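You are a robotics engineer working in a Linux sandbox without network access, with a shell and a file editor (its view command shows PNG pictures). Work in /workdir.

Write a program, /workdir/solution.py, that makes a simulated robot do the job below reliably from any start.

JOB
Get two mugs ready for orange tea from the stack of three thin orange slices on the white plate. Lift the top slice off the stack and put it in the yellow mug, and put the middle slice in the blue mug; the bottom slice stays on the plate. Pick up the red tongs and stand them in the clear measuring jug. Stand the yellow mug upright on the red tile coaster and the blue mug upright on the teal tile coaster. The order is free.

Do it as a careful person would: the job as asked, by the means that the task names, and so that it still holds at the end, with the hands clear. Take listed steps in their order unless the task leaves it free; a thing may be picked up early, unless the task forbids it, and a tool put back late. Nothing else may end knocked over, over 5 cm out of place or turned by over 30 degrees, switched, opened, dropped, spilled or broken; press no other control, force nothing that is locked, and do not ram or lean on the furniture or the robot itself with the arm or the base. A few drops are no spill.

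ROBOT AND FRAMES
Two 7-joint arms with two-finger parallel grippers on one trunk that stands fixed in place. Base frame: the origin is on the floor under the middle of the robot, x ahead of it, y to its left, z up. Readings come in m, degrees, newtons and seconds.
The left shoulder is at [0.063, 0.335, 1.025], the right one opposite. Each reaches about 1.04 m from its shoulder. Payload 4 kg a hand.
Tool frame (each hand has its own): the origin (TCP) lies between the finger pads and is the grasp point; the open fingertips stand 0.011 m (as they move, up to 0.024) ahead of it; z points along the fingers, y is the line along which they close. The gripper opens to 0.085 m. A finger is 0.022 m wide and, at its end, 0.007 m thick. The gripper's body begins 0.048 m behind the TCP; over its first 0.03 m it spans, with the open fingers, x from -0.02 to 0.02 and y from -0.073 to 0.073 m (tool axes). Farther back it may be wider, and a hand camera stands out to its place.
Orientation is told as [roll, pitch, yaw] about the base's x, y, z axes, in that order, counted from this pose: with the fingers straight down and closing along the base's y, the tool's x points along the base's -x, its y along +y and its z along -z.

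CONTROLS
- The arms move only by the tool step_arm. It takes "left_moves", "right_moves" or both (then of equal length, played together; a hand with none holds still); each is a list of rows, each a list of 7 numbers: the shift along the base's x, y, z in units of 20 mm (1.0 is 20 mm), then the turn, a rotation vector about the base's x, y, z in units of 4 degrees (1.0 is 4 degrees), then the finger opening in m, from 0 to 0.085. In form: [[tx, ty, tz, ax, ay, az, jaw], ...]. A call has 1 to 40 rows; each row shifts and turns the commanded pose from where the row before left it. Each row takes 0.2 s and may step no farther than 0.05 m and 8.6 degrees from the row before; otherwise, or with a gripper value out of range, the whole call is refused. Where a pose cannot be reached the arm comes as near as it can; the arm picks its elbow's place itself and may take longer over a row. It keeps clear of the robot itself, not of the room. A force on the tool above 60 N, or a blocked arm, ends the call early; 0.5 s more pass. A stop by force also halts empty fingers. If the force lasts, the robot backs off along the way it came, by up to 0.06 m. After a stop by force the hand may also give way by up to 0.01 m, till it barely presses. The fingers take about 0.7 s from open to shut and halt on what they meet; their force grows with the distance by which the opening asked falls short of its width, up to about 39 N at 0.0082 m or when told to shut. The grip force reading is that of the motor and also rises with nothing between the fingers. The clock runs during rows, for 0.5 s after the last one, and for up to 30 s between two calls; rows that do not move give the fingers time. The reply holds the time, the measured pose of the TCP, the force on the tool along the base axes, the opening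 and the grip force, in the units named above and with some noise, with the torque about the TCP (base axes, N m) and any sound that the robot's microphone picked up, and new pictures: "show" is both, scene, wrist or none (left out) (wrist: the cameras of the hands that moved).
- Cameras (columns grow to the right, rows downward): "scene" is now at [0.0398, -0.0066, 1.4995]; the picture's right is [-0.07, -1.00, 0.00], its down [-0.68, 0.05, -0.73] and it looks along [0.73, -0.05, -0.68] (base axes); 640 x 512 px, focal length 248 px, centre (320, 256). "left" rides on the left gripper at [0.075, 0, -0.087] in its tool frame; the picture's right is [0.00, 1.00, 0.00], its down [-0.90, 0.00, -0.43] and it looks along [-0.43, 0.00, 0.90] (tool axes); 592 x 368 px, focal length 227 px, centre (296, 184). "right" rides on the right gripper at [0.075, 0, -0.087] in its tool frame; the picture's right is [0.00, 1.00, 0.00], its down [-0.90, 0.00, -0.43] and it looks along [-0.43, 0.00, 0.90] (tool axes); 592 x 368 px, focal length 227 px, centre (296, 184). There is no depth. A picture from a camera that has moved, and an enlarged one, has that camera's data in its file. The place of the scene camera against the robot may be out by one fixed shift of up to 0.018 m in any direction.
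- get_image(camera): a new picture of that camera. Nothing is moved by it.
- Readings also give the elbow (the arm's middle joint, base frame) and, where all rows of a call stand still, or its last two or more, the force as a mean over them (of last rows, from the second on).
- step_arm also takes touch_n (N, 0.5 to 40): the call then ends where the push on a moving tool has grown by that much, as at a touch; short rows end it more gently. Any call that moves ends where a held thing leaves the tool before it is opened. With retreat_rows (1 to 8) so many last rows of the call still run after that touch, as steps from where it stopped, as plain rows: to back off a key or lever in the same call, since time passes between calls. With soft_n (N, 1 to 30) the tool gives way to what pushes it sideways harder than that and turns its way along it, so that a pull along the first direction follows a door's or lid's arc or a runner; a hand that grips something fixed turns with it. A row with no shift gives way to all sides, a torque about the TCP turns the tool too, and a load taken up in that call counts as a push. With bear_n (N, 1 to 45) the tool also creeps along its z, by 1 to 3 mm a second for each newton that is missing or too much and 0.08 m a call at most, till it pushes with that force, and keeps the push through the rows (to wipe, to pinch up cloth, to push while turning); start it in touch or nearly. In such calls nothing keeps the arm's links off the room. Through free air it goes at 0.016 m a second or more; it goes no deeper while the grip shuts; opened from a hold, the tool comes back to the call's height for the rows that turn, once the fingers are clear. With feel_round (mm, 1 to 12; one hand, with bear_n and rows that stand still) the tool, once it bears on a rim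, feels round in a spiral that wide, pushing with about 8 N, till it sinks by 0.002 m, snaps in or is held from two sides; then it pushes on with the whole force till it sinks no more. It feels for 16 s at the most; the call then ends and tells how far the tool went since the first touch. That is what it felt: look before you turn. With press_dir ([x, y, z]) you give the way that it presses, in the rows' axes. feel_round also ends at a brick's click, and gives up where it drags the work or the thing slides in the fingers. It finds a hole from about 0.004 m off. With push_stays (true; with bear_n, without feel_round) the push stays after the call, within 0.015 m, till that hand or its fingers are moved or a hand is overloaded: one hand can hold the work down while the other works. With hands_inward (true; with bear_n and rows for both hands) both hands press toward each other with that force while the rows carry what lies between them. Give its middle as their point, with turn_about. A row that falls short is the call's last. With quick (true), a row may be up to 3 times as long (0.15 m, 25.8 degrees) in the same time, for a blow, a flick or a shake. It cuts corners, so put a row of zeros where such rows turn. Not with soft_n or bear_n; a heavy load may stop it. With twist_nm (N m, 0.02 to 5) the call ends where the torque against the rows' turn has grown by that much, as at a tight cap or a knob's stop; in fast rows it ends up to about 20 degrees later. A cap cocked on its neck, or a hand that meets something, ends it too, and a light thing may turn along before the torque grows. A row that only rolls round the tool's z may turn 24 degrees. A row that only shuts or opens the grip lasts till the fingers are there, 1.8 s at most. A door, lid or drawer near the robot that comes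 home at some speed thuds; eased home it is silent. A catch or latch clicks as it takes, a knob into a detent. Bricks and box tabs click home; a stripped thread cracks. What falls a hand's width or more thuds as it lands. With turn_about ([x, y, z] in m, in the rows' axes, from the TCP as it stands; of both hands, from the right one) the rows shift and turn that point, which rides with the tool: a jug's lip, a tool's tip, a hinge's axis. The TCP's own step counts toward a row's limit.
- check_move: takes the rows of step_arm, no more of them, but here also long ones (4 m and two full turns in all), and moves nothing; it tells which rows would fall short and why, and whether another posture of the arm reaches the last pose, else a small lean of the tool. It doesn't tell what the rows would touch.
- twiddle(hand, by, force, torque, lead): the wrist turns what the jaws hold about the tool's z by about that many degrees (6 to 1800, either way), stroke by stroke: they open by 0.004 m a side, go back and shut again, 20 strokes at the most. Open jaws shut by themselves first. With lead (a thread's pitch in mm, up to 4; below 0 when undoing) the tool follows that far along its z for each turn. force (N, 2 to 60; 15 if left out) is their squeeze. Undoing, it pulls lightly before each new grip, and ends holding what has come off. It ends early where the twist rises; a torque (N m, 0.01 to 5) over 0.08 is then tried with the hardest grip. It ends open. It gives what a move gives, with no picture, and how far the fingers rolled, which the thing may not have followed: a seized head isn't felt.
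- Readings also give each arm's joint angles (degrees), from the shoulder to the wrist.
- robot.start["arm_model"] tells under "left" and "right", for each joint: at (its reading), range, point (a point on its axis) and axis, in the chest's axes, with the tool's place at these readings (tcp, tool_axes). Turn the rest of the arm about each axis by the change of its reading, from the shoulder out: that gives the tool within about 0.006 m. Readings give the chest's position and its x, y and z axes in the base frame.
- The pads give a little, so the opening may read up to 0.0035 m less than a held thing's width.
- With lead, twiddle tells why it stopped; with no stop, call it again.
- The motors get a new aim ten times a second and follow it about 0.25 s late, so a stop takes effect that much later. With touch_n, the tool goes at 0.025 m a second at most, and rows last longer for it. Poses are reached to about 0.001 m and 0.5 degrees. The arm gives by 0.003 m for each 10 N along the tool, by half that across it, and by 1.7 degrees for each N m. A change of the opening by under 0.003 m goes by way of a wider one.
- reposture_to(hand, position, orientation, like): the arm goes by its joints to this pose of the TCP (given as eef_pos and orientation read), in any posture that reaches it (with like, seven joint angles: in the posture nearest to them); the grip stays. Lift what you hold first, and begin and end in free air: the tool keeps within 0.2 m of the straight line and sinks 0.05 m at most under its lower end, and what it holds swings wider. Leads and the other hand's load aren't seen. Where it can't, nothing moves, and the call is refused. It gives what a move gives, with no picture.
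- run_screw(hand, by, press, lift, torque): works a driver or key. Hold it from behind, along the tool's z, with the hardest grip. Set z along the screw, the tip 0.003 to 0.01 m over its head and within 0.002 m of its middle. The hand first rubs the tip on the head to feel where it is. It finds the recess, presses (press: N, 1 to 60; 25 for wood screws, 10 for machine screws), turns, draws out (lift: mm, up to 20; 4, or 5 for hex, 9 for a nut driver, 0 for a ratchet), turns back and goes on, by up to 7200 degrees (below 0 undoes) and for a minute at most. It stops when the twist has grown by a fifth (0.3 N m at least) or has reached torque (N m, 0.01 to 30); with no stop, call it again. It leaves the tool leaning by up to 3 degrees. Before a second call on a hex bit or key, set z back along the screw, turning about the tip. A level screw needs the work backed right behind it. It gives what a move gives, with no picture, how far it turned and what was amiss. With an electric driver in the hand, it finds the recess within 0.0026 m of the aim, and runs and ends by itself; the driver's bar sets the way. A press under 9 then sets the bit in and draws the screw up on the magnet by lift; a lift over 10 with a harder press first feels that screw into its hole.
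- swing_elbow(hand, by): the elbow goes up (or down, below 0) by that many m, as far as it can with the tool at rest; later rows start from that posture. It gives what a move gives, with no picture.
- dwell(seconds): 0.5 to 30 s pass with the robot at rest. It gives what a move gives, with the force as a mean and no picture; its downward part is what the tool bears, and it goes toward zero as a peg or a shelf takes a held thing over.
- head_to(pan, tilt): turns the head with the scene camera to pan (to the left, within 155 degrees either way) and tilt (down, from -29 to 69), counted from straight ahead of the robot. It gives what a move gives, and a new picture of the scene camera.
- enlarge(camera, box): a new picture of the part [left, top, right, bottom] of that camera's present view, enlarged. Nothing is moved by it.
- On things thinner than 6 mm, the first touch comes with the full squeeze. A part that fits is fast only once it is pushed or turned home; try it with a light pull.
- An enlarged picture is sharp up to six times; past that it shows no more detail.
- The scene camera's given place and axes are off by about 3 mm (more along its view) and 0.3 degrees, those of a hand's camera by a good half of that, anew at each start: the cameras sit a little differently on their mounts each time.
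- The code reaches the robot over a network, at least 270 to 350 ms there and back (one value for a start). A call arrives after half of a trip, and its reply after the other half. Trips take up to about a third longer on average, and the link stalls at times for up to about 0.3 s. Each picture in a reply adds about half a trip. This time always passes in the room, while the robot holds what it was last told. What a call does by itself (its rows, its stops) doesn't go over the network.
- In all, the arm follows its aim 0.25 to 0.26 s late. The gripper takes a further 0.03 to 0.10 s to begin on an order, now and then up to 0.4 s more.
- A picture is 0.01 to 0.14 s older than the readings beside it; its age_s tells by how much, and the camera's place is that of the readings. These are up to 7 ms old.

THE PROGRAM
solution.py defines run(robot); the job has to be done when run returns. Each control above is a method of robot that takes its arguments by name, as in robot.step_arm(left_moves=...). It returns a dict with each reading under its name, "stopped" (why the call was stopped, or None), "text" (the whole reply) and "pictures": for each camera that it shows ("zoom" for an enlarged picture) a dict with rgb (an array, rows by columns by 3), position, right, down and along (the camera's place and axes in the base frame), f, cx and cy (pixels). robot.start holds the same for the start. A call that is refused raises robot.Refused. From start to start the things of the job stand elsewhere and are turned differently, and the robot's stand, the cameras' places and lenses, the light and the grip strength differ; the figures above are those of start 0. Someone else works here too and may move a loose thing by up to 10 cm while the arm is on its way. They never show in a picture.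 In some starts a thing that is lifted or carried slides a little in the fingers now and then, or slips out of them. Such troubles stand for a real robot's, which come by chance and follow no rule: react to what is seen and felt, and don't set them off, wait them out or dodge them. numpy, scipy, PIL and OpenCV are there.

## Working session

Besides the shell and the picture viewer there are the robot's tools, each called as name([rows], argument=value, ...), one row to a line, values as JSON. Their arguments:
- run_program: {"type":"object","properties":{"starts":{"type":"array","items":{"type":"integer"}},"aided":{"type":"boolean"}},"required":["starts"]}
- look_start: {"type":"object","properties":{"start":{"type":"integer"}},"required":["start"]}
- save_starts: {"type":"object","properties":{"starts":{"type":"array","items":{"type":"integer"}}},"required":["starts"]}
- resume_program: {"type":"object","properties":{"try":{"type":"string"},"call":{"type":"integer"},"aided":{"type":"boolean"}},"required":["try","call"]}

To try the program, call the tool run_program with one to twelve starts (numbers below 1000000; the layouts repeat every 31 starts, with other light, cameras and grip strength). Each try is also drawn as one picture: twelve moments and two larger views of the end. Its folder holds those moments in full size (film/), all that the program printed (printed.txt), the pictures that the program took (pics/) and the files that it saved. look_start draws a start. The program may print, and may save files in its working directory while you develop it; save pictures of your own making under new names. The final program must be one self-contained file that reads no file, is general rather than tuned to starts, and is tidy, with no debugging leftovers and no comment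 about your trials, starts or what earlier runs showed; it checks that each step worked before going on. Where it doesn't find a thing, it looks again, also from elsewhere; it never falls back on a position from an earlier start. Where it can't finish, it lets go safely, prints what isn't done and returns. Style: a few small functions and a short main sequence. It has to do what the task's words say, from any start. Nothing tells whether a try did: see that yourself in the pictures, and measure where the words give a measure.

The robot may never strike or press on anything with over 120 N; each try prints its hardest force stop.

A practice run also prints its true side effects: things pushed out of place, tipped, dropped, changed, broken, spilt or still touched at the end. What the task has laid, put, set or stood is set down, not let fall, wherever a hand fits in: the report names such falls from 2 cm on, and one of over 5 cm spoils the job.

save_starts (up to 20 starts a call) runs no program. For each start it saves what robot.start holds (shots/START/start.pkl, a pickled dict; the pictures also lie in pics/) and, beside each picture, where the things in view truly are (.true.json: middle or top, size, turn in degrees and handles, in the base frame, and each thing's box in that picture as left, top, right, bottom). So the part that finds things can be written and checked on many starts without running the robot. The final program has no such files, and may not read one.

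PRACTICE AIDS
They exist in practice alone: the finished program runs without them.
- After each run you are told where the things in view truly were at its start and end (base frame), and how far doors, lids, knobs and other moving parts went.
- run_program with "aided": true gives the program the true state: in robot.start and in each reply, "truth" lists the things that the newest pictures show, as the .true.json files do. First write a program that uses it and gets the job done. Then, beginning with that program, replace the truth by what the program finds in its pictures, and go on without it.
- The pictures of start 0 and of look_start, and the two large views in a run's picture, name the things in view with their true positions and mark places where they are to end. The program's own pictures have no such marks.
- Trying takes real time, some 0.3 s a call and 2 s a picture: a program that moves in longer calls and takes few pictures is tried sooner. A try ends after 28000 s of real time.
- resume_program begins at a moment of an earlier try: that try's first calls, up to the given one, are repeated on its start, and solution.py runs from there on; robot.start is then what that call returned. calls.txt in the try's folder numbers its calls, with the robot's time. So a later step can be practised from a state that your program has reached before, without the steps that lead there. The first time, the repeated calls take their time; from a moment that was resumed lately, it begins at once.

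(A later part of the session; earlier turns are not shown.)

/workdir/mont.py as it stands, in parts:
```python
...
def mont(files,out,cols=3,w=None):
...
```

View /workdir/v/a.png

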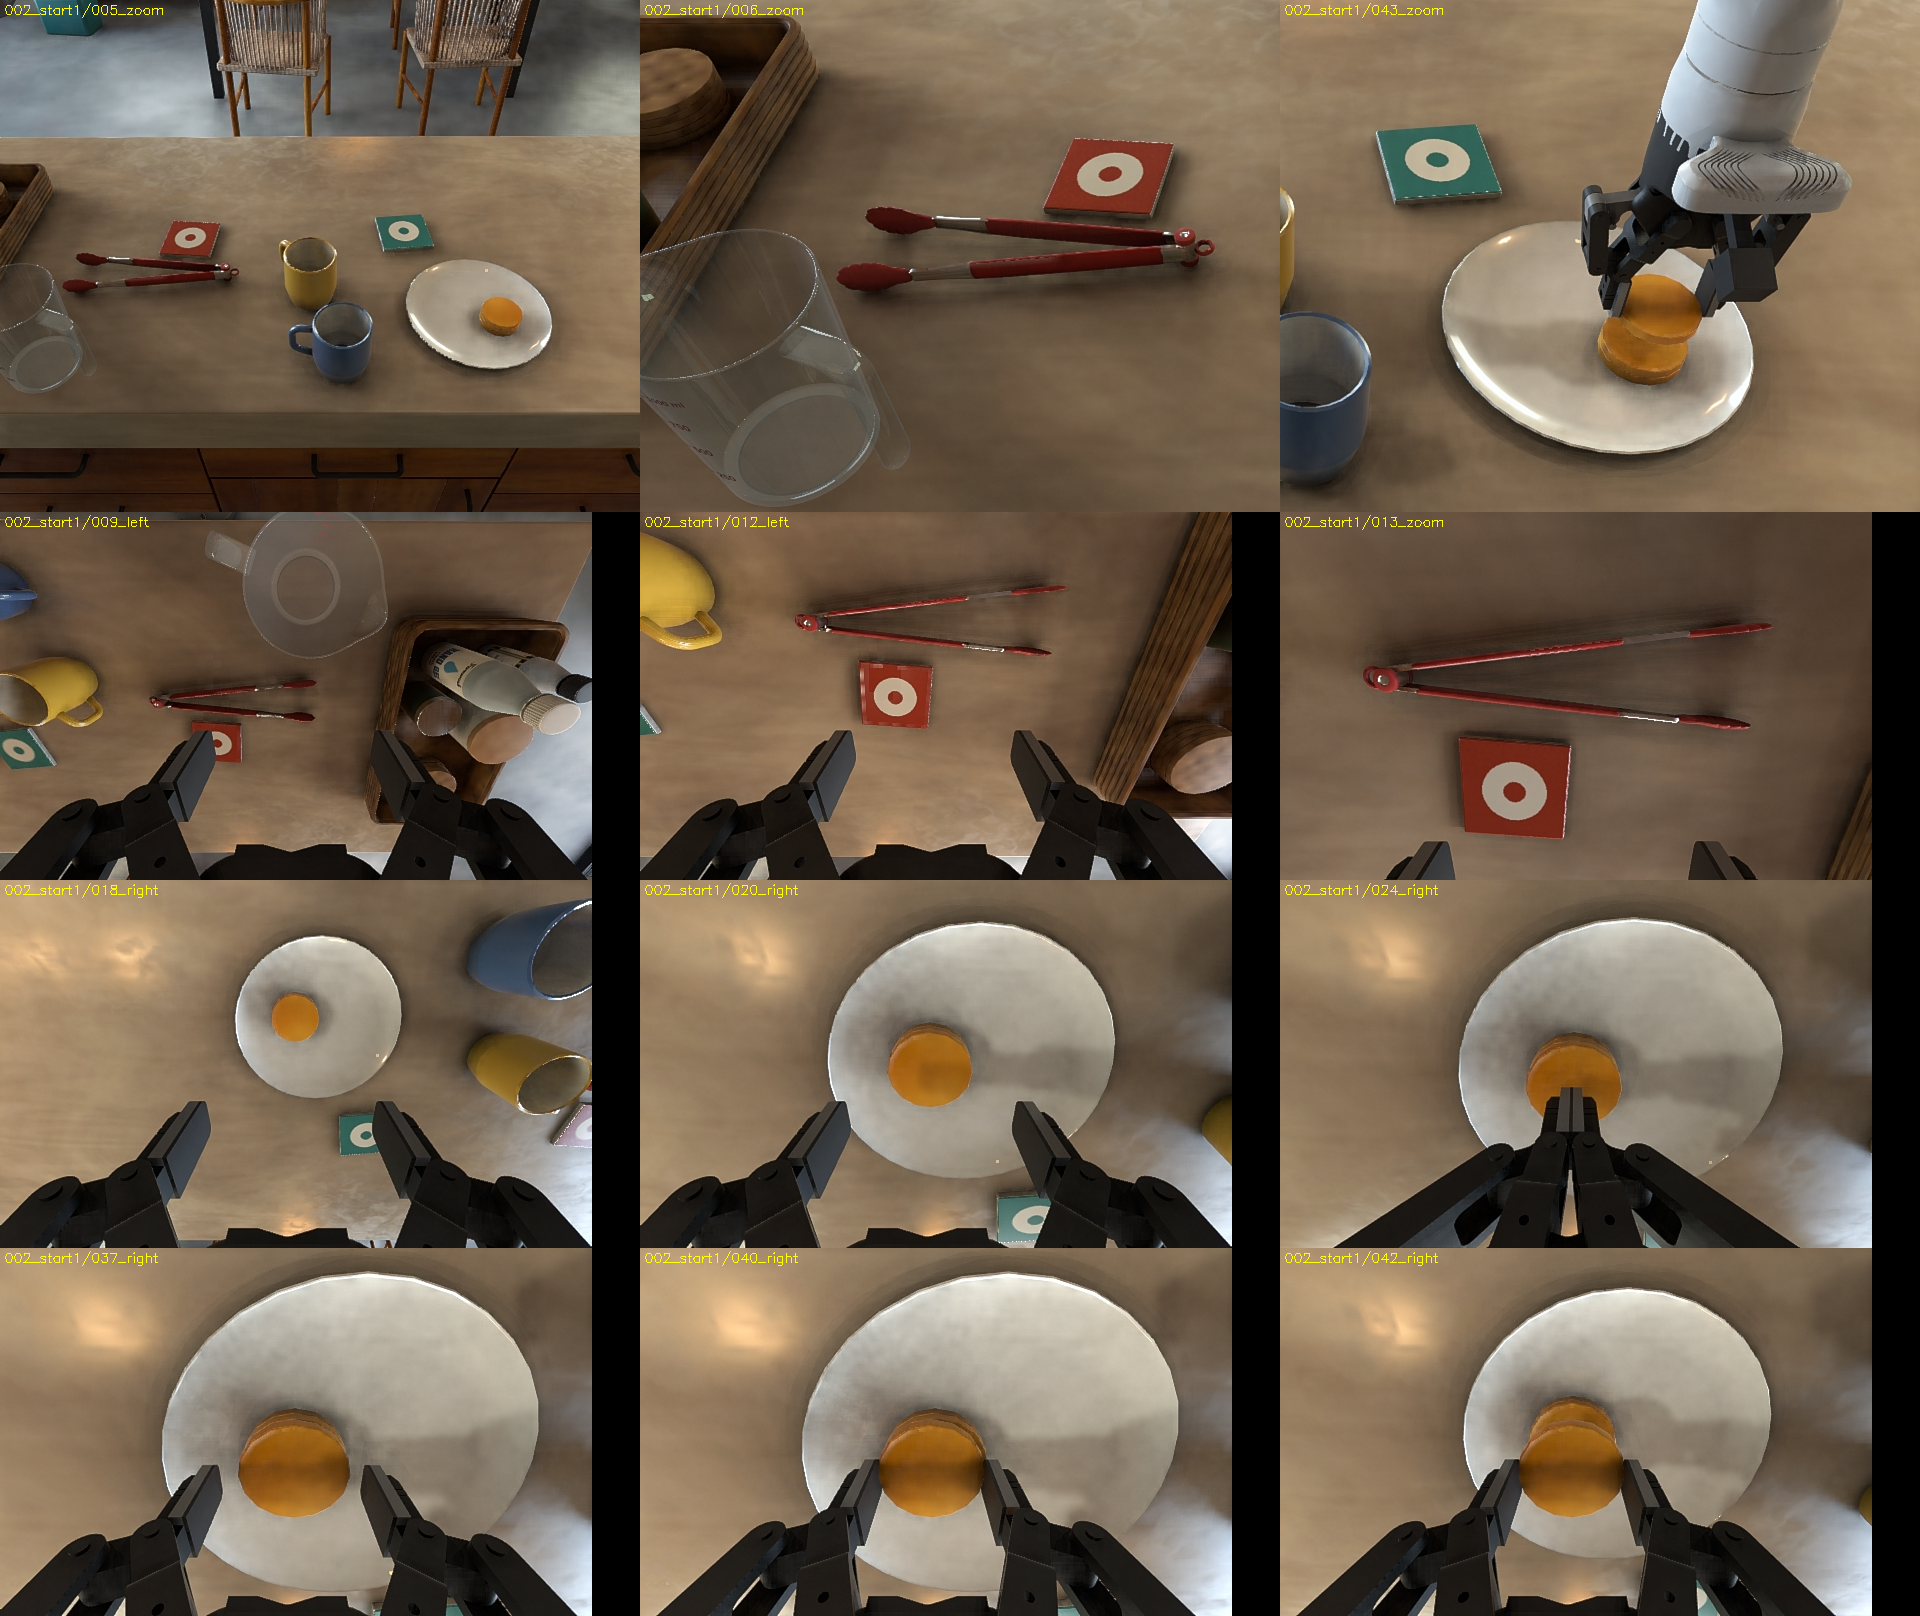

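```bash
cd /workdir && cat > base.py <<'E'
import numpy as np, pickle, time
from scipy.spatial.transform import Rotation as Rot
R0=np.diag([-1.,1,-1])
def rpy(r,p,y): return Rot.from_euler('xyz',[r,p,y],degrees=True).as_matrix()@R0
def aim(az,tilt,roll=0): return Rot.from_euler('ZYZ',[az,-tilt,roll],degrees=True).as_matrix()@np.diag([1.,-1,-1])
def tipz(w): return .011+.05715*(np.sqrt(1-(w/2/.05715-.0958)**2)-.7627)
class Bot:
    def __init__(s,robot):
        s.r=robot; s.s=dict(robot.start); s.jaw={h:min(.085,s.s[h+'_width']) for h in('left','right')}; s.truth=robot.start.get('truth'); s.n=0
        s.cmd={h:(s.pos(h),s.rot(h)) for h in ('left','right')}
    def upd(s,o):
        s.s.update(o); return o
    def pos(s,h): return np.array(s.s[h+'_eef_pos'])
    def rot(s,h): return rpy(*s.s[h+'_orientation'])
    def rows(s,h,p,R,jaw,step=.04,turn=7,n=None):
        d=np.array(p)-s.cmd[h][0]; w=Rot.from_matrix(R@s.cmd[h][1].T).as_rotvec(degrees=True)
        n=n or int(max(1,np.ceil(np.linalg.norm(d)/step),np.ceil(np.linalg.norm(w)/turn)))
        return [[*map(float,d/n/.02),*map(float,w/n/4),jaw]]*n
    def go(s,h,p,R=None,jaw=None,step=.04,turn=7,**kw):
        if jaw is not None: s.jaw[h]=jaw
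        R=s.cmd[h][1] if R is None else R
        p=np.array(p,float)
        rows=s.rows(h,p,R,s.jaw[h],step,turn); t=time.time()
        for i in range(0,len(rows),40):
            o=s.upd(s.r.step_arm(**{h+'_moves':rows[i:i+40]},**kw))
            if o['stopped']: break
        short=[l for l in o['text'].split('\n') if 'out of reach' in l]
        ea=np.degrees(Rot.from_matrix(s.rot(h)@R.T).magnitude())
        print('go',h,np.round(p,4),'err mm',np.round(1000*(s.pos(h)-p),1),'deg %.1f'%ea,'F',s.s[h+'_force'],s.s[h+'_width'],s.s[h+'_gripper_force'],'J',s.s[h+'_joint angles'],'E',s.s[h+'_elbow'],(o['stopped'] or '')[:70],short,'t',s.s['clock'],'real %.1f'%(time.time()-t),[l for l in o['text'].split('\n') if 'sound' in l or 'heard' in l],flush=True)
        s.cmd[h]=(s.pos(h),s.rot(h)) if (o['stopped'] or short) else (p,R)
        return o
    def grip(s,h,j,n=2):
        s.jaw[h]=j
        o=s.upd(s.r.step_arm(**{h+'_moves':[[0]*6+[j]]*n}))
        print('grip',h,j,s.s[h+'_width'],s.s[h+'_gripper_force'],s.s[h+'_force'],s.s[h+'_wrist_torque'],o['stopped'],[k+str(o[k]) for k in o if k not in s.r.start and k!='truth']); return o
    def pic(s,c,box=None,names=()):
        o=s.r.get_image(camera=c) if box is None else s.r.enlarge(camera=c,box=box)
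        for t in o.get('truth',[]):
            if any(n in t['name'] for n in names): print('    T',t)
        return o
    def zoom(s,p,half,names=()):
        c=s.scene; d=np.array(p)-c['position']; z=d@c['along']; u=c['cx']+c['f']*(d@c['right'])/z; v=c['cy']+c['f']*(d@c['down'])/z; r=c['f']*half/z
        return s.pic('scene',[int(u-1.25*r),int(v-r),int(u+1.25*r),int(v+r)],names)
    def natural(s):
        for h,sg in (('left',1),('right',-1)):
            p=s.pos(h); az=np.degrees(np.arctan2(p[1]-sg*.335,p[0]-.063))
            s.go(h,p,aim(az,0),turn=8)
            s.go(h,[.35,sg*.6,1.25],aim(sg*40,20))
        s.scene=s.r.head_to(pan=0,tilt=50)['pictures']['scene']
E
cat > explore2.py <<'E'
def run(robot):
    b=Bot(robot); b.natural()
    S=np.array([.56,-.27,.904]); Y=np.array([.632,.03,.965]); B=np.array([.487,-.009,.965]); Z=np.array([0,0,1.])
    for k,(M,az,tilt) in enumerate([(Y,32,25),(B,37,0)]):
        R=aim(10,0)
        b.go('right',S+.12*Z,R,jaw=0); b.pic('right')
        b.go('right',S+(.035-.008*k)*Z)
        b.go('right',S,step=.002,touch_n=2.5); print('top at',b.pos('right')[2]-tipz(0))
        b.go('right',S+.04*Z); b.grip('right',.072)
        b.go('right',S+(tipz(.058)-.006-.008*k)*Z,step=.01)
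        b.grip('right',.052); b.pic('right')
        b.go('right',S+.04*Z,step=.01); b.pic('right')
        b.go('right',S+.11*Z)
        R=aim(az,tilt); off=R[:,2]*(tipz(.058)-.002)
        b.go('right',M+.05*Z-off,R); b.pic('right',names=['slice','mug'])
        b.go('right',M+(.006+.011*np.sin(np.radians(tilt)))*Z-off,R,step=.01); b.pic('right'); b.zoom(M,.1)
        o=b.grip('right',.07); print(o['text'])
        b.go('right',M+.06*Z-off,R); b.pic('right',names=['slice','mug'])
    b.go('right',[.5,-.1,1.1],aim(30,20),jaw=.085)
    # blue mug, handle at 83 deg; teal coaster
    R=aim(60,45); G=B-.022*Z
    b.go('right',G-R[:,2]*.08+.03*Z,R); b.pic('right')
    b.go('right',G-R[:,2]*.06,R); b.pic('right')
    b.go('right',G,R,step=.01,touch_n=4); b.pic('right'); b.zoom(B,.15)
    b.grip('right',0); b.pic('right',names=['mug'])
    b.go('right',G+.04*Z,step=.01); b.grip('right',0); b.pic('right',names=['mug'])
    C=np.array([.768,-.148,.883]); R=aim(15,45)
    b.go('right',[.58,-.12,G[2]+.05],aim(35,45)); b.pic('right')
    b.go('right',C+(.068+.035)*Z,R); b.pic('right',names=['mug']); b.zoom(C,.15)
    b.go('right',C+(.068+.008)*Z,R)
    b.go('right',C+(.06)*Z,R,step=.002,touch_n=4)
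    b.grip('right',.085)
    b.go('right',b.pos('right')-R[:,2]*.08,step=.02); b.pic('right',names=['mug','slice'])
    b.go('right',[.35,-.6,1.25],aim(-40,20))
    # tongs: hinge at y=.15, tips at y=.42
    R=aim(90,35); G=np.array([.642,.215,.875+.005+tipz(.02)*np.cos(np.radians(35))+.011*np.sin(np.radians(35))])
    b.go('left',[.55,.3,1.2],aim(30,20))
    b.go('left',G+.15*Z,aim(90,15),jaw=.06); b.pic('left')
    b.go('left',G+.05*Z,aim(90,15)); b.pic('left')
    R=aim(90,15); G[2]=.875+.004+tipz(.02)*np.cos(np.radians(15))+.011*np.sin(np.radians(15))
    b.go('left',G,R,step=.01,touch_n=4); b.pic('left'); b.zoom(G,.15)
    for j in (.03,.02,.01,0): b.grip('left',j)
    b.pic('left',names=['tongs'])
    b.go('left',G+.05*Z,step=.01); b.grip('left',0); b.pic('left',names=['tongs']); b.zoom(G,.2)
E
cat base.py explore2.py > solution.py
```

```text
(no output)
```

run_program(starts=[1], aided=true)

```text
start 1: the program ran to its end; ended at 131 s after 86 calls; force stops 0; side effects: tongs is still touched; tongs/arm is still touched; picture: runs/003_start1/film.png
truly, at the start (base frame, m): orange slice middle [0.56, -0.27, 0.9], turned 90.0 degrees; mug middle [0.632, 0.03, 0.92], turned 42.0 degrees; orange slice middle [0.56, -0.27, 0.892], turned 90.0 degrees; mug middle [0.487, -0.009, 0.92], turned 83.0 degrees; tongs middle [0.642, 0.285, 0.89], turned 90.0 degrees; measuring jug middle [0.48, 0.386, 0.947], turned -112.0 degrees; tile coaster middle [0.751, 0.236, 0.879], turned -95.0 degrees; tile coaster middle [0.768, -0.148, 0.879], turned -84.0 degrees; orange slice middle [0.56, -0.27, 0.884], turned 90.0 degrees; fruit plate middle [0.577, -0.24, 0.884], turned 90.0 degrees
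truly, at the end (base frame, m): mug middle [0.632, 0.03, 0.92], turned 42.0 degrees; mug middle [0.794, -0.136, 0.928], turned 40.0 degrees; tongs middle [0.645, 0.282, 0.933], turned 82.0 degrees; measuring jug middle [0.48, 0.386, 0.947], turned -112.0 degrees; tile coaster middle [0.751, 0.236, 0.879], turned -95.0 degrees; tile coaster middle [0.768, -0.148, 0.879], turned -84.0 degrees; hand gel bottle middle [0.585, 0.61, 0.975], turned -18.0 degrees; plate drawer middle [0.665, -0.056, 0.64], slid to 0.0 (shut 0.0, open 0.425); rattan tray middle [0.72, 0.64, 0.902], turned -180.0 degrees; linen top drawer middle [0.65, 0.459, 0.59], slid to 0.0 (shut 0.0, open 0.425)
truly, parts that move: plate drawer slides from 0 (shut) to 425 (open) mm: 0 at the start, 0 to 0 on the way, 0 at the end; cutlery top drawer slides from 0 (shut) to 425 (open) mm: 0 at the start, 0 to 0 on the way, 0 at the end; linen top drawer slides from 0 (shut) to 425 (open) mm: 0 at the start, 0 to 0 on the way, 0 at the end
2.1, 73.8, 18.9, 91.5, -12.3] E [0.0035, -0.4138, 1.4301]  [] t 104.5 real 8.7 []
go left [0.55 0.3  1.2 ] err mm [ 1.7  5.3 -0.5] deg 0.5 F [-0.9, 0.8, -0.4] 0.0853 0.2 J [21.8, 13.7, 15.4, 66.1, 8.6, 85.0, -37.0] E [0.1549, 0.2981, 1.4328]  [] t 108.1 real 5.9 []
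go left [0.642  0.215  1.0563] err mm [-0.8  4.4  2.9] deg 0.5 F [0.5, -0.8, 0.1] 0.0605 0.0 J [25.3, 46.1, 23.9, 37.7, -2.5, 101.2, -98.0] E [0.3387, 0.2039, 1.3152]  [] t 111.5 real 4.5 []
go left [0.642  0.215  0.9563] err mm [-1.5  3.4  2.2] deg 0.3 F [0.1, -0.3, 0.4] 0.0605 0.1 J [28.7, 47.1, 25.6, 55.4, -3.9, 83.4, -99.5] E [0.3351, 0.1858, 1.3085]  [] t 113.5 real 2.0 []
go left [0.642  0.215  0.9054] err mm [-0.5  4.7  6.2] deg 0.3 F [0.0, 0.4, 0.4] 0.0605 0.1 J [28.9, 49.2, 25.2, 60.3, -4.4, 76.7, -100.1] E [0.3458, 0.1811, 1.2981] stopped in row 6 (left hand): the force on the tool changed by as much [] t 117.1 real 4.0 []
grip left 0.03 0.0315 4.0 [0.6, 0.2, 2.5] [0.04, -0.01, 0.01] None ['left_mean force[0.16, -0.21, 1.0]', 'right_mean force[0.11, 0.01, 0.19]', "left joints allow a turn about the tool's z of[310.0, -100.0]"]
grip left 0.02 0.0212 4.5 [-0.8, 0.2, 1.4] [0.05, 0.01, -0.02] None ['left_mean force[-0.44, 0.12, 2.43]', 'right_mean force[-0.17, -0.19, 0.17]', "left joints allow a turn about the tool's z of[310.0, -100.0]"]
grip left 0.01 0.014 13.4 [0.5, -0.2, 0.1] [0.03, -0.02, -0.02] None ['left_mean force[0.06, -0.08, 0.67]', 'right_mean force[0.05, -0.13, -0.05]', "left joints allow a turn about the tool's z of[310.0, -100.0]"]
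grip left 0 0.014 32.3 [0.1, 0.2, -0.2] [0.0, -0.02, 0.04] None ['left_mean force[0.11, -0.02, -0.08]', 'right_mean force[0.12, -0.01, 0.13]', "left joints allow a turn about the tool's z of[310.0, -100.0]"]
    T {'name': 'tongs', 'centre': [0.643, 0.287, 0.89], 'size': [0.269, 0.045, 0.03], 'yaw': 83.0, 'tilt': 0, 'foot_top_z': [0.875, 0.905], 'handles': [[0.653, 0.254, 0.89]]}
go left [0.642  0.215  0.9554] err mm [ 0.9 -0.9  0.4] deg 0.2 F [0.0, 0.4, -1.1] 0.014 32.6 J [28.8, 47.8, 25.5, 54.5, -4.0, 83.7, -99.7] E [0.3393, 0.1823, 1.3024]  [] t 128.2 real 5.6 []
grip left 0 0.014 32.7 [1.3, -0.1, -2.2] [-0.11, 0.02, -0.05] None ['left_mean force[-0.43, -0.15, -1.3]', 'right_mean force[-0.3, -0.06, -0.1]', "left joints allow a turn about the tool's z of[300.0, -90.0]"]
    T {'name': 'tongs', 'centre': [0.645, 0.282, 0.933], 'size': [0.269, 0.045, 0.03], 'yaw': 82.0, 'tilt': 0, 'foot_top_z': [0.918, 0.949], 'handles': [[0.655, 0.249, 0.933]]}
```

```bash
cd /workdir; ls runs; cut -c1-330 runs/*3_start1/printed.txt
```

```text
002_start1
003_start1
go left [0.3371 0.167  1.211 ] err mm [ 0.1  0.1 -0.5] deg 0.4 F [0.4, 0.1, -0.2] 0.0853 0.1 J [30.1, 2.2, 0.1, 74.0, -0.3, 103.8, 1.3] E [0.0787, 0.3277, 1.4471]  [] t 4.5 real 9.4 []
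go left [0.35 0.6  1.25] err mm [-1.2  4.2  0.7] deg 0.3 F [0.0, 0.4, -0.7] 0.0853 0.1 J [-0.2, -2.5, 42.3, 74.0, 0.9, 88.1, 2.7] E [0.0447, 0.3394, 1.4444]  [] t 7.6 real 5.7 []
go right [ 0.3462 -0.1467  1.2114] err mm [ 0.   0.5 -1.2] deg 0.1 F [-0.1, 0.4, 0.0] 0.085 0.1 J [34.6, 4.7, 2.5, 71.4, -0.3, 103.9, 1.4] E [0.0896, -0.3146, 1.4451]  [] t 12.3 real 8.8 []
go right [ 0.35 -0.6   1.25] err mm [4.4 0.  3. ] deg 0.0 F [-0.1, -0.1, -1.0] 0.085 0.1 J [3.8, -2.5, 45.1, 73.5, 1.3, 88.3, 1.7] E [0.0449, -0.3383, 1.4443]  [] t 16.3 real 5.8 []
go right [ 0.56  -0.27   1.024] err mm [-0.3  2.3  0.2] deg 0.1 F [-0.2, -0.5, 0.2] 0.0 25.8 J [20.8, 28.4, 23.3, 74.5, -11.1, 79.3, 12.1] E [0.2485, -0.2651, 1.3951]  [] t 21.2 real 7.2 []
go right [ 0.56  -0.27   0.939] err mm [-2.7  0.8  0.9] deg 0.2 F [-1.1, -0.8, -0.9] 0.0 25.6 J [20.3, 31.9, 21.7, 84.9, -12.3, 65.7, 13.6] E [0.2729, -0.2582, 1.3812]  [] t 23.4 real 3.6 []
go right [ 0.56  -0.27   0.904] err mm [-0.4 -0.3 23.7] deg 0.1 F [-0.1, -0.1, 1.3] 0.0 23.4 J [19.9, 32.9, 21.3, 85.6, -12.7, 64.0, 14.0] E [0.2787, -0.2557, 1.3755] stopped in row 8 (right hand): the force on the tool changed by as muc [] t 25.8 real 6.2 []
top at 0.9034011605515475
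go right [ 0.56  -0.27   0.944] err mm [ 0.1  0.2 -0.2] deg 0.0 F [-0.4, 0.3, 0.8] 0.0 25.6 J [19.9, 32.0, 21.5, 83.9, -12.2, 66.5, 13.5] E [0.2732, -0.2591, 1.3812]  [] t 27.0 real 3.4 []
grip right 0.072 0.0715 0.0 [0.3, -0.1, 0.5] [0.0, -0.03, 0.02] None ['left_mean force[-0.14, 0.1, -0.02]', 'right_mean force[-0.36, -0.19, 0.2]', "right joints allow a turn about the tool's z of[230.0, -220.0]"]
go right [ 0.56   -0.27    0.9175] err mm [-0.5 -0.5  1.6] deg 0.0 F [0.5, 0.2, 0.3] 0.0715 0.1 J [19.6, 33.4, 20.9, 86.4, -12.7, 62.6, 14.0] E [0.2819, -0.2569, 1.3746]  [] t 31.0 real 5.0 []
grip right 0.052 0.0551 8.4 [-0.6, 0.0, 1.0] [-0.01, -0.02, 0.0] None ['left_mean force[0.12, -0.01, -0.17]', 'right_mean force[-0.06, -0.03, 0.27]', "right joints allow a turn about the tool's z of[230.0, -220.0]"]
go right [ 0.56  -0.27   0.944] err mm [-0.4 -0.8  0.1] deg 0.0 F [0.6, -0.3, -0.4] 0.0551 8.2 J [19.7, 31.8, 21.1, 84.0, -11.9, 66.4, 13.4] E [0.2746, -0.2605, 1.3827]  [] t 34.5 real 5.0 []
go right [ 0.56  -0.27   1.014] err mm [-0.4 -0.9  1.6] deg 0.1 F [0.3, 0.3, -0.8] 0.0551 7.9 J [19.5, 28.4, 21.4, 75.9, -10.2, 77.6, 11.8] E [0.2533, -0.2676, 1.3936]  [] t 36.2 real 4.1 []
go right [0.6257 0.0261 1.0309] err mm [0.6 0.4 0.8] deg 0.2 F [0.8, -1.1, -1.1] 0.0551 8.4 J [39.4, 33.5, 13.5, 68.6, -10.4, 54.1, 6.7] E [0.2467, -0.1864, 1.3751]  [] t 38.7 real 7.3 []
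    T {'name': 'orange slice', 'centre': [0.633, 0.03, 1.014], 'size': [0.06, 0.06, 0.008], 'yaw': 113.0, 'tilt': 25, 'foot_top_z': [0.996, 1.033]}
    T {'name': 'mug', 'centre': [0.632, 0.03, 0.92], 'size': [0.117, 0.078, 0.09], 'yaw': 42.0, 'tilt': 0, 'foot_top_z': [0.875, 0.965]}
    T {'name': 'orange slice', 'centre': [0.56, -0.27, 0.892], 'size': [0.06, 0.06, 0.008], 'yaw': 90.0, 'tilt': 0, 'foot_top_z': [0.888, 0.896]}
    T {'name': 'mug', 'centre': [0.487, -0.009, 0.92], 'size': [0.117, 0.078, 0.09], 'yaw': 83.0, 'tilt': 0, 'foot_top_z': [0.875, 0.965]}
    T {'name': 'orange slice', 'centre': [0.56, -0.27, 0.884], 'size': [0.06, 0.06, 0.008], 'yaw': 90.0, 'tilt': 0, 'foot_top_z': [0.88, 0.888]}
go right [0.6257 0.0261 0.9915] err mm [-1.2  0.1 -0. ] deg 0.3 F [-0.1, -0.4, -0.3] 0.0551 7.7 J [39.4, 34.5, 12.7, 74.6, -10.7, 46.7, 7.4] E [0.2463, -0.1829, 1.3734]  [] t 40.9 real 5.1 []
grip right 0.07 0.0702 0.0 [-0.7, 0.4, -0.5] [0.0, 0.01, -0.03] None ['left_mean force[-0.34, -0.11, -0.16]', 'right_mean force[-0.02, 0.03, 0.19]', "right joints allow a turn about the tool's z of[210.0, -210.0]"]
clock: 43.4
left_eef_pos: [0.3498, 0.6032, 1.2509]
left_orientation: [-0.2, 19.9, -140.1]
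left_force: [-0.5, -0.8, -1.4]
left_mean force: [-0.34, -0.11, -0.16]
left_wrist_torque: [0.02, -0.01, 0.01]
left_width: 0.0853
left_gripper_force: 0.2
left_joint angles: [-0.1, -2.6, 42.0, 74.1, 1.1, 87.9, 2.6]
left_elbow: [0.0447, 0.3374, 1.4465]
right_eef_pos: [0.6245, 0.0263, 0.9914]
right_orientation: [0.1, 25.2, -147.8]
right_force: [-0.7, 0.4, -0.5]
right_mean force: [-0.02, 0.03, 0.19]
right_wrist_torque: [0.0, 0.01, -0.03]
right_width: 0.0702
right_gripper_force: 0.0
right_joint angles: [39.4, 34.5, 12.7, 74.6, -10.7, 46.7, 7.4]
right_elbow: [0.2494, -0.1816, 1.3733]
right joints allow a turn about the tool's z of: [210.0, -210.0]
chest position: [0.0, -0.0001, 1.0248]
chest axes: [[1.0, 0.0, 0.0], [0.0, 1.0, 0.0], [0.0, 0.0, 1.0]]
head pan, tilt: [0.0, 49.9]
go right [0.6257 0.0261 1.0409] err mm [-1.5 -2.5 -1.1] deg 0.2 F [-0.3, -0.4, -0.6] 0.0702 0.0 J [39.2, 32.5, 13.0, 68.9, -9.7, 54.3, 6.4] E [0.2395, -0.1902, 1.3787]  [] t 44.7 real 2.8 []
    T {'name': 'orange slice', 'centre': [0.619, 0.018, 0.885], 'size': [0.06, 0.06, 0.008], 'yaw': 94.0, 'tilt': 0, 'foot_top_z': [0.881, 0.889]}
    T {'name': 'mug', 'centre': [0.632, 0.03, 0.92], 'size': [0.117, 0.078, 0.09], 'yaw': 42.0, 'tilt': 0, 'foot_top_z': [0.875, 0.965]}
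    T {'name': 'orange slice', 'centre': [0.56, -0.27, 0.892], 'size': [0.06, 0.06, 0.008], 'yaw': 90.0, 'tilt': 0, 'foot_top_z': [0.888, 0.896]}
    T {'name': 'mug', 'centre': [0.487, -0.009, 0.92], 'size': [0.117, 0.078, 0.09], 'yaw': 83.0, 'tilt': 0, 'foot_top_z': [0.875, 0.965]}
    T {'name': 'orange slice', 'centre': [0.56, -0.27, 0.884], 'size': [0.06, 0.06, 0.008], 'yaw': 90.0, 'tilt': 0, 'foot_top_z': [0.88, 0.888]}
go right [ 0.56  -0.27   1.024] err mm [-2. -1. -2.] deg 0.2 F [0.0, -0.5, 0.5] 0.0002 23.4 J [20.0, 28.0, 22.4, 75.5, -10.6, 78.4, 12.0] E [0.251, -0.2669, 1.397]  [] t 47.6 real 6.0 []
go right [ 0.56  -0.27   0.931] err mm [ 0.3 -2.   2.7] deg 0.1 F [0.1, 0.3, 1.7] 0.0002 23.0 J [19.3, 32.4, 20.7, 85.0, -12.0, 64.7, 13.5] E [0.2772, -0.2582, 1.3793]  [] t 49.6 real 3.9 []
go right [ 0.56  -0.27   0.904] err mm [ 0.  -0.2 15.6] deg 0.1 F [0.0, 1.9, 0.7] 0.0002 22.8 J [19.3, 33.3, 20.3, 86.4, -12.3, 62.5, 13.6] E [0.2829, -0.2606, 1.3755] stopped in row 9 (right hand): the force on the tool changed by as muc [] t 52.2 real 6.3 []
top at 0.8953011605515475
go right [ 0.56  -0.27   0.944] err mm [-1.3 -1.7  0.1] deg 0.1 F [-0.1, 0.6, -0.8] 0.0002 23.5 J [19.3, 31.5, 20.5, 84.5, -11.5, 65.9, 13.1] E [0.2722, -0.2623, 1.3837]  [] t 53.3 real 3.3 []
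grip right 0.072 0.0723 0.0 [-0.5, 1.1, 0.7] [0.04, 0.02, 0.04] None ['left_mean force[-0.15, -0.09, -0.04]', 'right_mean force[-0.25, -0.07, 0.1]', "right joints allow a turn about the tool's z of[230.0, -220.0]"]
go right [ 0.56   -0.27    0.9095] err mm [ 0.5 -0.4  0.3] deg 0.0 F [0.4, -0.2, -0.3] 0.0723 0.1 J [18.9, 34.0, 19.7, 87.1, -12.3, 61.1, 13.6] E [0.2868, -0.2587, 1.3744]  [] t 56.8 real 3.2 []
grip right 0.052 0.0551 9.2 [-1.4, -0.4, 2.7] [-0.04, 0.01, -0.02] None ['left_mean force[0.32, 0.08, 0.01]', 'right_mean force[-0.1, -0.02, 1.37]', "right joints allow a turn about the tool's z of[230.0, -220.0]"]
go right [ 0.56  -0.27   0.944] err mm [ 0.6 -0.1 -0.5] deg 0.1 F [0.1, 0.0, -0.6] 0.0551 8.4 J [19.1, 31.8, 20.0, 84.1, -11.3, 66.0, 12.7] E [0.2749, -0.265, 1.3801]  [] t 60.9 real 5.2 []
go right [ 0.56  -0.27   1.014] err mm [ 0.3  0.3 -3.1] deg 0.0 F [0.1, 0.7, 0.3] 0.0551 8.9 J [19.0, 28.6, 20.3, 76.3, -9.7, 76.7, 11.2] E [0.2539, -0.2686, 1.3954]  [] t 63.5 real 6.2 []
go right [ 0.487  -0.009   1.0325] err mm [-0.1  0.6 -1.3] deg 0.3 F [0.2, -0.3, -1.3] 0.0551 9.0 J [42.9, 32.1, 11.2, 65.5, -5.8, 83.1, 4.2] E [0.2298, -0.1791, 1.3815]  [] t 65.7 real 6.9 []
    T {'name': 'orange slice', 'centre': [0.619, 0.018, 0.885], 'size': [0.06, 0.06, 0.008], 'yaw': 94.0, 'tilt': 0, 'foot_top_z': [0.881, 0.889]}
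    T {'name': 'mug', 'centre': [0.632, 0.03, 0.92], 'size': [0.117, 0.078, 0.09], 'yaw': 42.0, 'tilt': 0, 'foot_top_z': [0.875, 0.965]}
    T {'name': 'orange slice', 'centre': [0.487, -0.009, 1.012], 'size': [0.06, 0.06, 0.008], 'yaw': 117.0, 'tilt': 0, 'foot_top_z': [1.008, 1.016]}
    T {'name': 'mug', 'centre': [0.487, -0.009, 0.92], 'size': [0.117, 0.078, 0.09], 'yaw': 83.0, 'tilt': 0, 'foot_top_z': [0.875, 0.965]}
    T {'name': 'orange slice', 'centre': [0.56, -0.27, 0.884], 'size': [0.06, 0.06, 0.008], 'yaw': 90.0, 'tilt': 0, 'foot_top_z': [0.88, 0.888]}
go right [ 0.487  -0.009   0.9885] err mm [-0.3 -0.5 -0.5] deg 0.2 F [0.1, 0.9, -0.5] 0.0551 8.3 J [42.6, 33.1, 10.6, 72.0, -6.1, 75.5, 4.8] E [0.233, -0.1764, 1.3778]  [] t 68.1 real 5.3 []
grip right 0.07 0.0704 0.0 [-0.7, 0.2, 0.2] [0.04, 0.01, -0.02] None ['left_mean force[-0.22, 0.17, 0.01]', 'right_mean force[-0.01, -0.1, -0.02]', "right joints allow a turn about the tool's z of[210.0, -210.0]"]
clock: 70.6
left_eef_pos: [0.3498, 0.6032, 1.2509]
left_orientation: [-0.2, 19.9, -140.1]
left_force: [-0.2, 0.2, 0.1]
left_mean force: [-0.22, 0.17, 0.01]
left_wrist_torque: [0.03, -0.04, -0.01]
left_width: 0.0853
left_gripper_force: 0.1
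left_joint angles: [-0.1, -2.6, 42.0, 74.1, 1.1, 87.9, 2.6]
left_elbow: [0.0447, 0.3374, 1.4465]
right_eef_pos: [0.4867, -0.0096, 0.9882]
right_orientation: [-0.2, 0.0, -143.1]
right_force: [-0.7, 0.2, 0.2]
right_mean force: [-0.01, -0.1, -0.02]
right_wrist_torque: [0.04, 0.01, -0.02]
right_width: 0.0704
right_gripper_force: 0.0
right_joint angles: [42.6, 33.0, 10.6, 72.0, -6.1, 75.5, 4.7]
right_elbow: [0.233, -0.1764, 1.3778]
right joints allow a turn about the tool's z of: [210.0, -210.0]
chest position: [0.0, -0.0001, 1.0248]
chest axes: [[1.0, 0.0, 0.0], [0.0, 1.0, 0.0], [0.0, 0.0, 1.0]]
head pan, tilt: [0.0, 49.9]
go right [ 0.487  -0.009   1.0425] err mm [-0.4  0.9 -1.3] deg 0.2 F [-0.9, -0.4, -0.9] 0.0704 0.0 J [42.4, 31.7, 10.5, 64.4, -5.7, 84.3, 4.1] E [0.2303, -0.1861, 1.3817]  [] t 71.8 real 2.2 []
    T {'name': 'orange slice', 'centre': [0.619, 0.018, 0.885], 'size': [0.06, 0.06, 0.008], 'yaw': 94.0, 'tilt': 0, 'foot_top_z': [0.881, 0.889]}
    T {'name': 'mug', 'centre': [0.632, 0.03, 0.92], 'size': [0.117, 0.078, 0.09], 'yaw': 42.0, 'tilt': 0, 'foot_top_z': [0.875, 0.965]}
    T {'name': 'orange slice', 'centre': [0.484, -0.027, 0.885], 'size': [0.06, 0.06, 0.008], 'yaw': -133.0, 'tilt': 180, 'foot_top_z': [0.881, 0.889]}
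    T {'name': 'mug', 'centre': [0.487, -0.009, 0.92], 'size': [0.117, 0.078, 0.09], 'yaw': 83.0, 'tilt': 0, 'foot_top_z': [0.875, 0.965]}
    T {'name': 'orange slice', 'centre': [0.56, -0.27, 0.884], 'size': [0.06, 0.06, 0.008], 'yaw': 90.0, 'tilt': 0, 'foot_top_z': [0.88, 0.888]}
go right [ 0.5 -0.1  1.1] err mm [ 2.4 -1.8  1.5] deg 0.4 F [0.7, 0.2, 0.6] 0.0853 0.1 J [36.5, 11.0, 12.9, 87.4, -5.1, 62.1, 7.6] E [0.1282, -0.2865, 1.4366]  [] t 74.2 real 3.6 []
go right [ 0.4587 -0.058   1.0296] err mm [ 0.2 -1.5 -1.2] deg 0.1 F [0.2, -1.1, -0.1] 0.0853 0.0 J [5.3, 7.8, -11.3, 120.7, -62.2, 32.0, 93.0] E [0.1162, -0.3321, 1.4428]  [] t 77.6 real 6.3 []
go right [ 0.4658 -0.0457  0.9854] err mm [ 1.  -1.5 -3.3] deg 0.2 F [-0.4, -0.5, 0.0] 0.0853 0.1 J [4.7, 14.7, -14.9, 123.4, -76.2, 25.4, 108.7] E [0.1642, -0.3268, 1.4307]  [] t 79.4 real 2.8 []
go right [ 0.487 -0.009  0.943] err mm [-12.8 -25.3  26.5] deg 0.1 F [0.0, -0.7, 0.0] 0.0853 0.1 J [5.7, 17.6, -16.5, 122.8, -81.2, 22.6, 113.1] E [0.1855, -0.3228, 1.4242] stopped in row 3 (right hand): the force on the tool changed by as muc [] t 82.0 real 5.1 []
grip right 0 0.0781 32.9 [0.4, -1.7, 2.5] [0.04, -0.06, -0.04] None ['left_mean force[-0.08, 0.0, 0.08]', 'right_mean force[0.88, -1.24, 2.53]', "right joints allow a turn about the tool's z of[290.0, -210.0]"]
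    T {'name': 'mug', 'centre': [0.632, 0.03, 0.92], 'size': [0.117, 0.078, 0.09], 'yaw': 42.0, 'tilt': 0, 'foot_top_z': [0.875, 0.965]}
    T {'name': 'mug', 'centre': [0.484, -0.006, 0.92], 'size': [0.117, 0.078, 0.09], 'yaw': 85.0, 'tilt': 0, 'foot_top_z': [0.875, 0.965]}
go right [ 0.487 -0.009  0.983] err mm [0.  0.2 1.3] deg 0.3 F [-0.2, 0.9, -3.0] 0.0781 32.2 J [10.5, 18.0, -14.8, 117.8, -71.9, 21.8, 100.5] E [0.1886, -0.3142, 1.4232]  [] t 87.1 real 5.4 []
grip right 0 0.0781 32.6 [0.3, 0.3, -2.7] [-0.05, 0.02, 0.02] None ['left_mean force[0.09, -0.13, 0.14]', 'right_mean force[-0.11, 0.01, -3.13]', "right joints allow a turn about the tool's z of[280.0, -210.0]"]
    T {'name': 'mug', 'centre': [0.632, 0.03, 0.92], 'size': [0.117, 0.078, 0.09], 'yaw': 42.0, 'tilt': 0, 'foot_top_z': [0.875, 0.965]}
    T {'name': 'mug', 'centre': [0.496, 0.019, 0.933], 'size': [0.117, 0.078, 0.09], 'yaw': 85.0, 'tilt': 0, 'foot_top_z': [0.888, 0.979]}
go right [ 0.58  -0.12   0.993] err mm [0.7 0.4 1.4] deg 0.2 F [0.2, 0.6, -2.4] 0.0781 32.8 J [7.6, 17.2, -7.5, 116.0, -71.9, 13.4, 87.8] E [0.1841, -0.3185, 1.4266]  [] t 90.5 real 5.5 []
go right [ 0.768 -0.148  0.986] err mm [-2.3 -1.  -0.2] deg 0.3 F [-0.3, -0.5, -2.4] 0.0781 32.6 J [30.3, 36.6, 27.0, 87.1, -52.8, 20.3, 44.8] E [0.2813, -0.2072, 1.36]  [] t 93.0 real 6.2 []
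    T {'name': 'mug', 'centre': [0.632, 0.03, 0.92], 'size': [0.117, 0.078, 0.09], 'yaw': 42.0, 'tilt': 0, 'foot_top_z': [0.875, 0.965]}
    T {'name': 'mug', 'centre': [0.792, -0.136, 0.935], 'size': [0.117, 0.078, 0.09], 'yaw': 40.0, 'tilt': 0, 'foot_top_z': [0.89, 0.98]}
go right [ 0.768 -0.148  0.959] err mm [ 0.1 -1.5 19.1] deg 1.6 F [-3.8, -0.1, 15.4] 0.0781 32.8 J [26.8, 36.6, 21.1, 88.9, -56.0, 15.2, 49.8] E [0.2874, -0.2236, 1.3599]  [] t 95.1 real 3.8 []
go right [ 0.768 -0.148  0.943] err mm [ 0.2 -1.7 35.5] deg 1.0 F [-0.5, -0.1, 0.0] 0.0781 32.6 J [27.8, 36.7, 22.8, 88.3, -54.6, 16.7, 47.7] E [0.2861, -0.2151, 1.3626] stopped in row 4 (right hand): the force on the tool changed by as muc [] t 96.7 real 4.6 []
grip right 0.085 0.0853 0.0 [-0.2, 0.2, 0.0] [-0.02, 0.03, 0.03] None ['left_mean force[-0.06, 0.27, -0.2]', 'right_mean force[0.0, 0.01, 0.19]', "right joints allow a turn about the tool's z of[230.0, -230.0]"]
go right [ 0.7127 -0.1635  1.034 ] err mm [-1.   2.5 -1.3] deg 1.0 F [0.0, -0.1, -0.5] 0.0853 0.0 J [35.9, 27.1, 31.9, 94.8, -46.4, 21.5, 40.2] E [0.2212, -0.2213, 1.3971]  [] t 99.9 real 3.6 []
    T {'name': 'orange slice', 'centre': [0.619, 0.018, 0.885], 'size': [0.06, 0.06, 0.008], 'yaw': 94.0, 'tilt': 0, 'foot_top_z': [0.881, 0.889]}
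    T {'name': 'mug', 'centre': [0.632, 0.03, 0.92], 'size': [0.117, 0.078, 0.09], 'yaw': 42.0, 'tilt': 0, 'foot_top_z': [0.875, 0.965]}
    T {'name': 'orange slice', 'centre': [0.78, -0.147, 0.893], 'size': [0.06, 0.06, 0.008], 'yaw': -177.0, 'tilt': 180, 'foot_top_z': [0.889, 0.897]}
    T {'name': 'mug', 'centre': [0.794, -0.136, 0.928], 'size': [0.117, 0.078, 0.09], 'yaw': 40.0, 'tilt': 0, 'foot_top_z': [0.883, 0.973]}
    T {'name': 'orange slice', 'centre': [0.56, -0.27, 0.884], 'size': [0.06, 0.06, 0.008], 'yaw': 90.0, 'tilt': 0, 'foot_top_z': [0.88, 0.888]}
go right [ 0.35 -0.6   1.25] err mm [-1.6 -3.4  0.7] deg 1.0 F [-0.6, -1.2, -0.4] 0.0853 0.0 J [50.2, -14.7, 72.1, 73.8, 18.9, 91.5, -12.3] E [0.0035, -0.4138, 1.4301]  [] t 104.5 real 8.7 []
go left [0.55 0.3  1.2 ] err mm [ 1.7  5.3 -0.5] deg 0.5 F [-0.9, 0.8, -0.4] 0.0853 0.2 J [21.8, 13.7, 15.4, 66.1, 8.6, 85.0, -37.0] E [0.1549, 0.2981, 1.4328]  [] t 108.1 real 5.9 []
go left [0.642  0.215  1.0563] err mm [-0.8  4.4  2.9] deg 0.5 F [0.5, -0.8, 0.1] 0.0605 0.0 J [25.3, 46.1, 23.9, 37.7, -2.5, 101.2, -98.0] E [0.3387, 0.2039, 1.3152]  [] t 111.5 real 4.5 []
go left [0.642  0.215  0.9563] err mm [-1.5  3.4  2.2] deg 0.3 F [0.1, -0.3, 0.4] 0.0605 0.1 J [28.7, 47.1, 25.6, 55.4, -3.9, 83.4, -99.5] E [0.3351, 0.1858, 1.3085]  [] t 113.5 real 2.0 []
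go left [0.642  0.215  0.9054] err mm [-0.5  4.7  6.2] deg 0.3 F [0.0, 0.4, 0.4] 0.0605 0.1 J [28.9, 49.2, 25.2, 60.3, -4.4, 76.7, -100.1] E [0.3458, 0.1811, 1.2981] stopped in row 6 (left hand): the force on the tool changed by as much [] t 117.1 real 4.0 []
grip left 0.03 0.0315 4.0 [0.6, 0.2, 2.5] [0.04, -0.01, 0.01] None ['left_mean force[0.16, -0.21, 1.0]', 'right_mean force[0.11, 0.01, 0.19]', "left joints allow a turn about the tool's z of[310.0, -100.0]"]
grip left 0.02 0.0212 4.5 [-0.8, 0.2, 1.4] [0.05, 0.01, -0.02] None ['left_mean force[-0.44, 0.12, 2.43]', 'right_mean force[-0.17, -0.19, 0.17]', "left joints allow a turn about the tool's z of[310.0, -100.0]"]
grip left 0.01 0.014 13.4 [0.5, -0.2, 0.1] [0.03, -0.02, -0.02] None ['left_mean force[0.06, -0.08, 0.67]', 'right_mean force[0.05, -0.13, -0.05]', "left joints allow a turn about the tool's z of[310.0, -100.0]"]
grip left 0 0.014 32.3 [0.1, 0.2, -0.2] [0.0, -0.02, 0.04] None ['left_mean force[0.11, -0.02, -0.08]', 'right_mean force[0.12, -0.01, 0.13]', "left joints allow a turn about the tool's z of[310.0, -100.0]"]
    T {'name': 'tongs', 'centre': [0.643, 0.287, 0.89], 'size': [0.269, 0.045, 0.03], 'yaw': 83.0, 'tilt': 0, 'foot_top_z': [0.875, 0.905], 'handles': [[0.653, 0.254, 0.89]]}
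go left [0.642  0.215  0.9554] err mm [ 0.9 -0.9  0.4] deg 0.2 F [0.0, 0.4, -1.1] 0.014 32.6 J [28.8, 47.8, 25.5, 54.5, -4.0, 83.7, -99.7] E [0.3393, 0.1823, 1.3024]  [] t 128.2 real 5.6 []
grip left 0 0.014 32.7 [1.3, -0.1, -2.2] [-0.11, 0.02, -0.05] None ['left_mean force[-0.43, -0.15, -1.3]', 'right_mean force[-0.3, -0.06, -0.1]', "left joints allow a turn about the tool's z of[300.0, -90.0]"]
    T {'name': 'tongs', 'centre': [0.645, 0.282, 0.933], 'size': [0.269, 0.045, 0.03], 'yaw': 82.0, 'tilt': 0, 'foot_top_z': [0.918, 0.949], 'handles': [[0.655, 0.249, 0.933]]}
```

```bash
cd /workdir; P=runs/003_start1/pics; ls $P/*.png | xargs -n1 basename | tr '\n' ' '; F=($(ls $P/*.png)); python3 - <<'E'
import glob,mont
F=sorted(glob.glob('runs/003_start1/pics/*.png'))[4:]
sel=[F[i] for i in (3,4,5,6,13,14,15,17,18,19,20,21,22,23,24,25,26,27,28,29,30,31) if i<len(F)]
mont.mont(sel[:12],'v/a.png',4,480); mont.mont(sel[12:]+F[32:],'v/b.png',4,480)
E
```

```text
000_left.png 000_right.png 000_scene.png 007_scene.png 009_right.png 018_right.png 021_right.png 024_right.png 027_right.png 028_zoom.png 031_right.png 034_right.png 043_right.png 045_right.png 049_right.png 051_right.png 052_zoom.png 056_right.png 060_right.png 062_right.png 064_right.png 065_zoom.png 068_right.png 072_right.png 074_right.png 076_right.png 077_zoom.png 084_right.png 089_left.png 091_left.png 094_left.png 095_zoom.png 101_left.png 104_left.png 105_zoom.png 
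```

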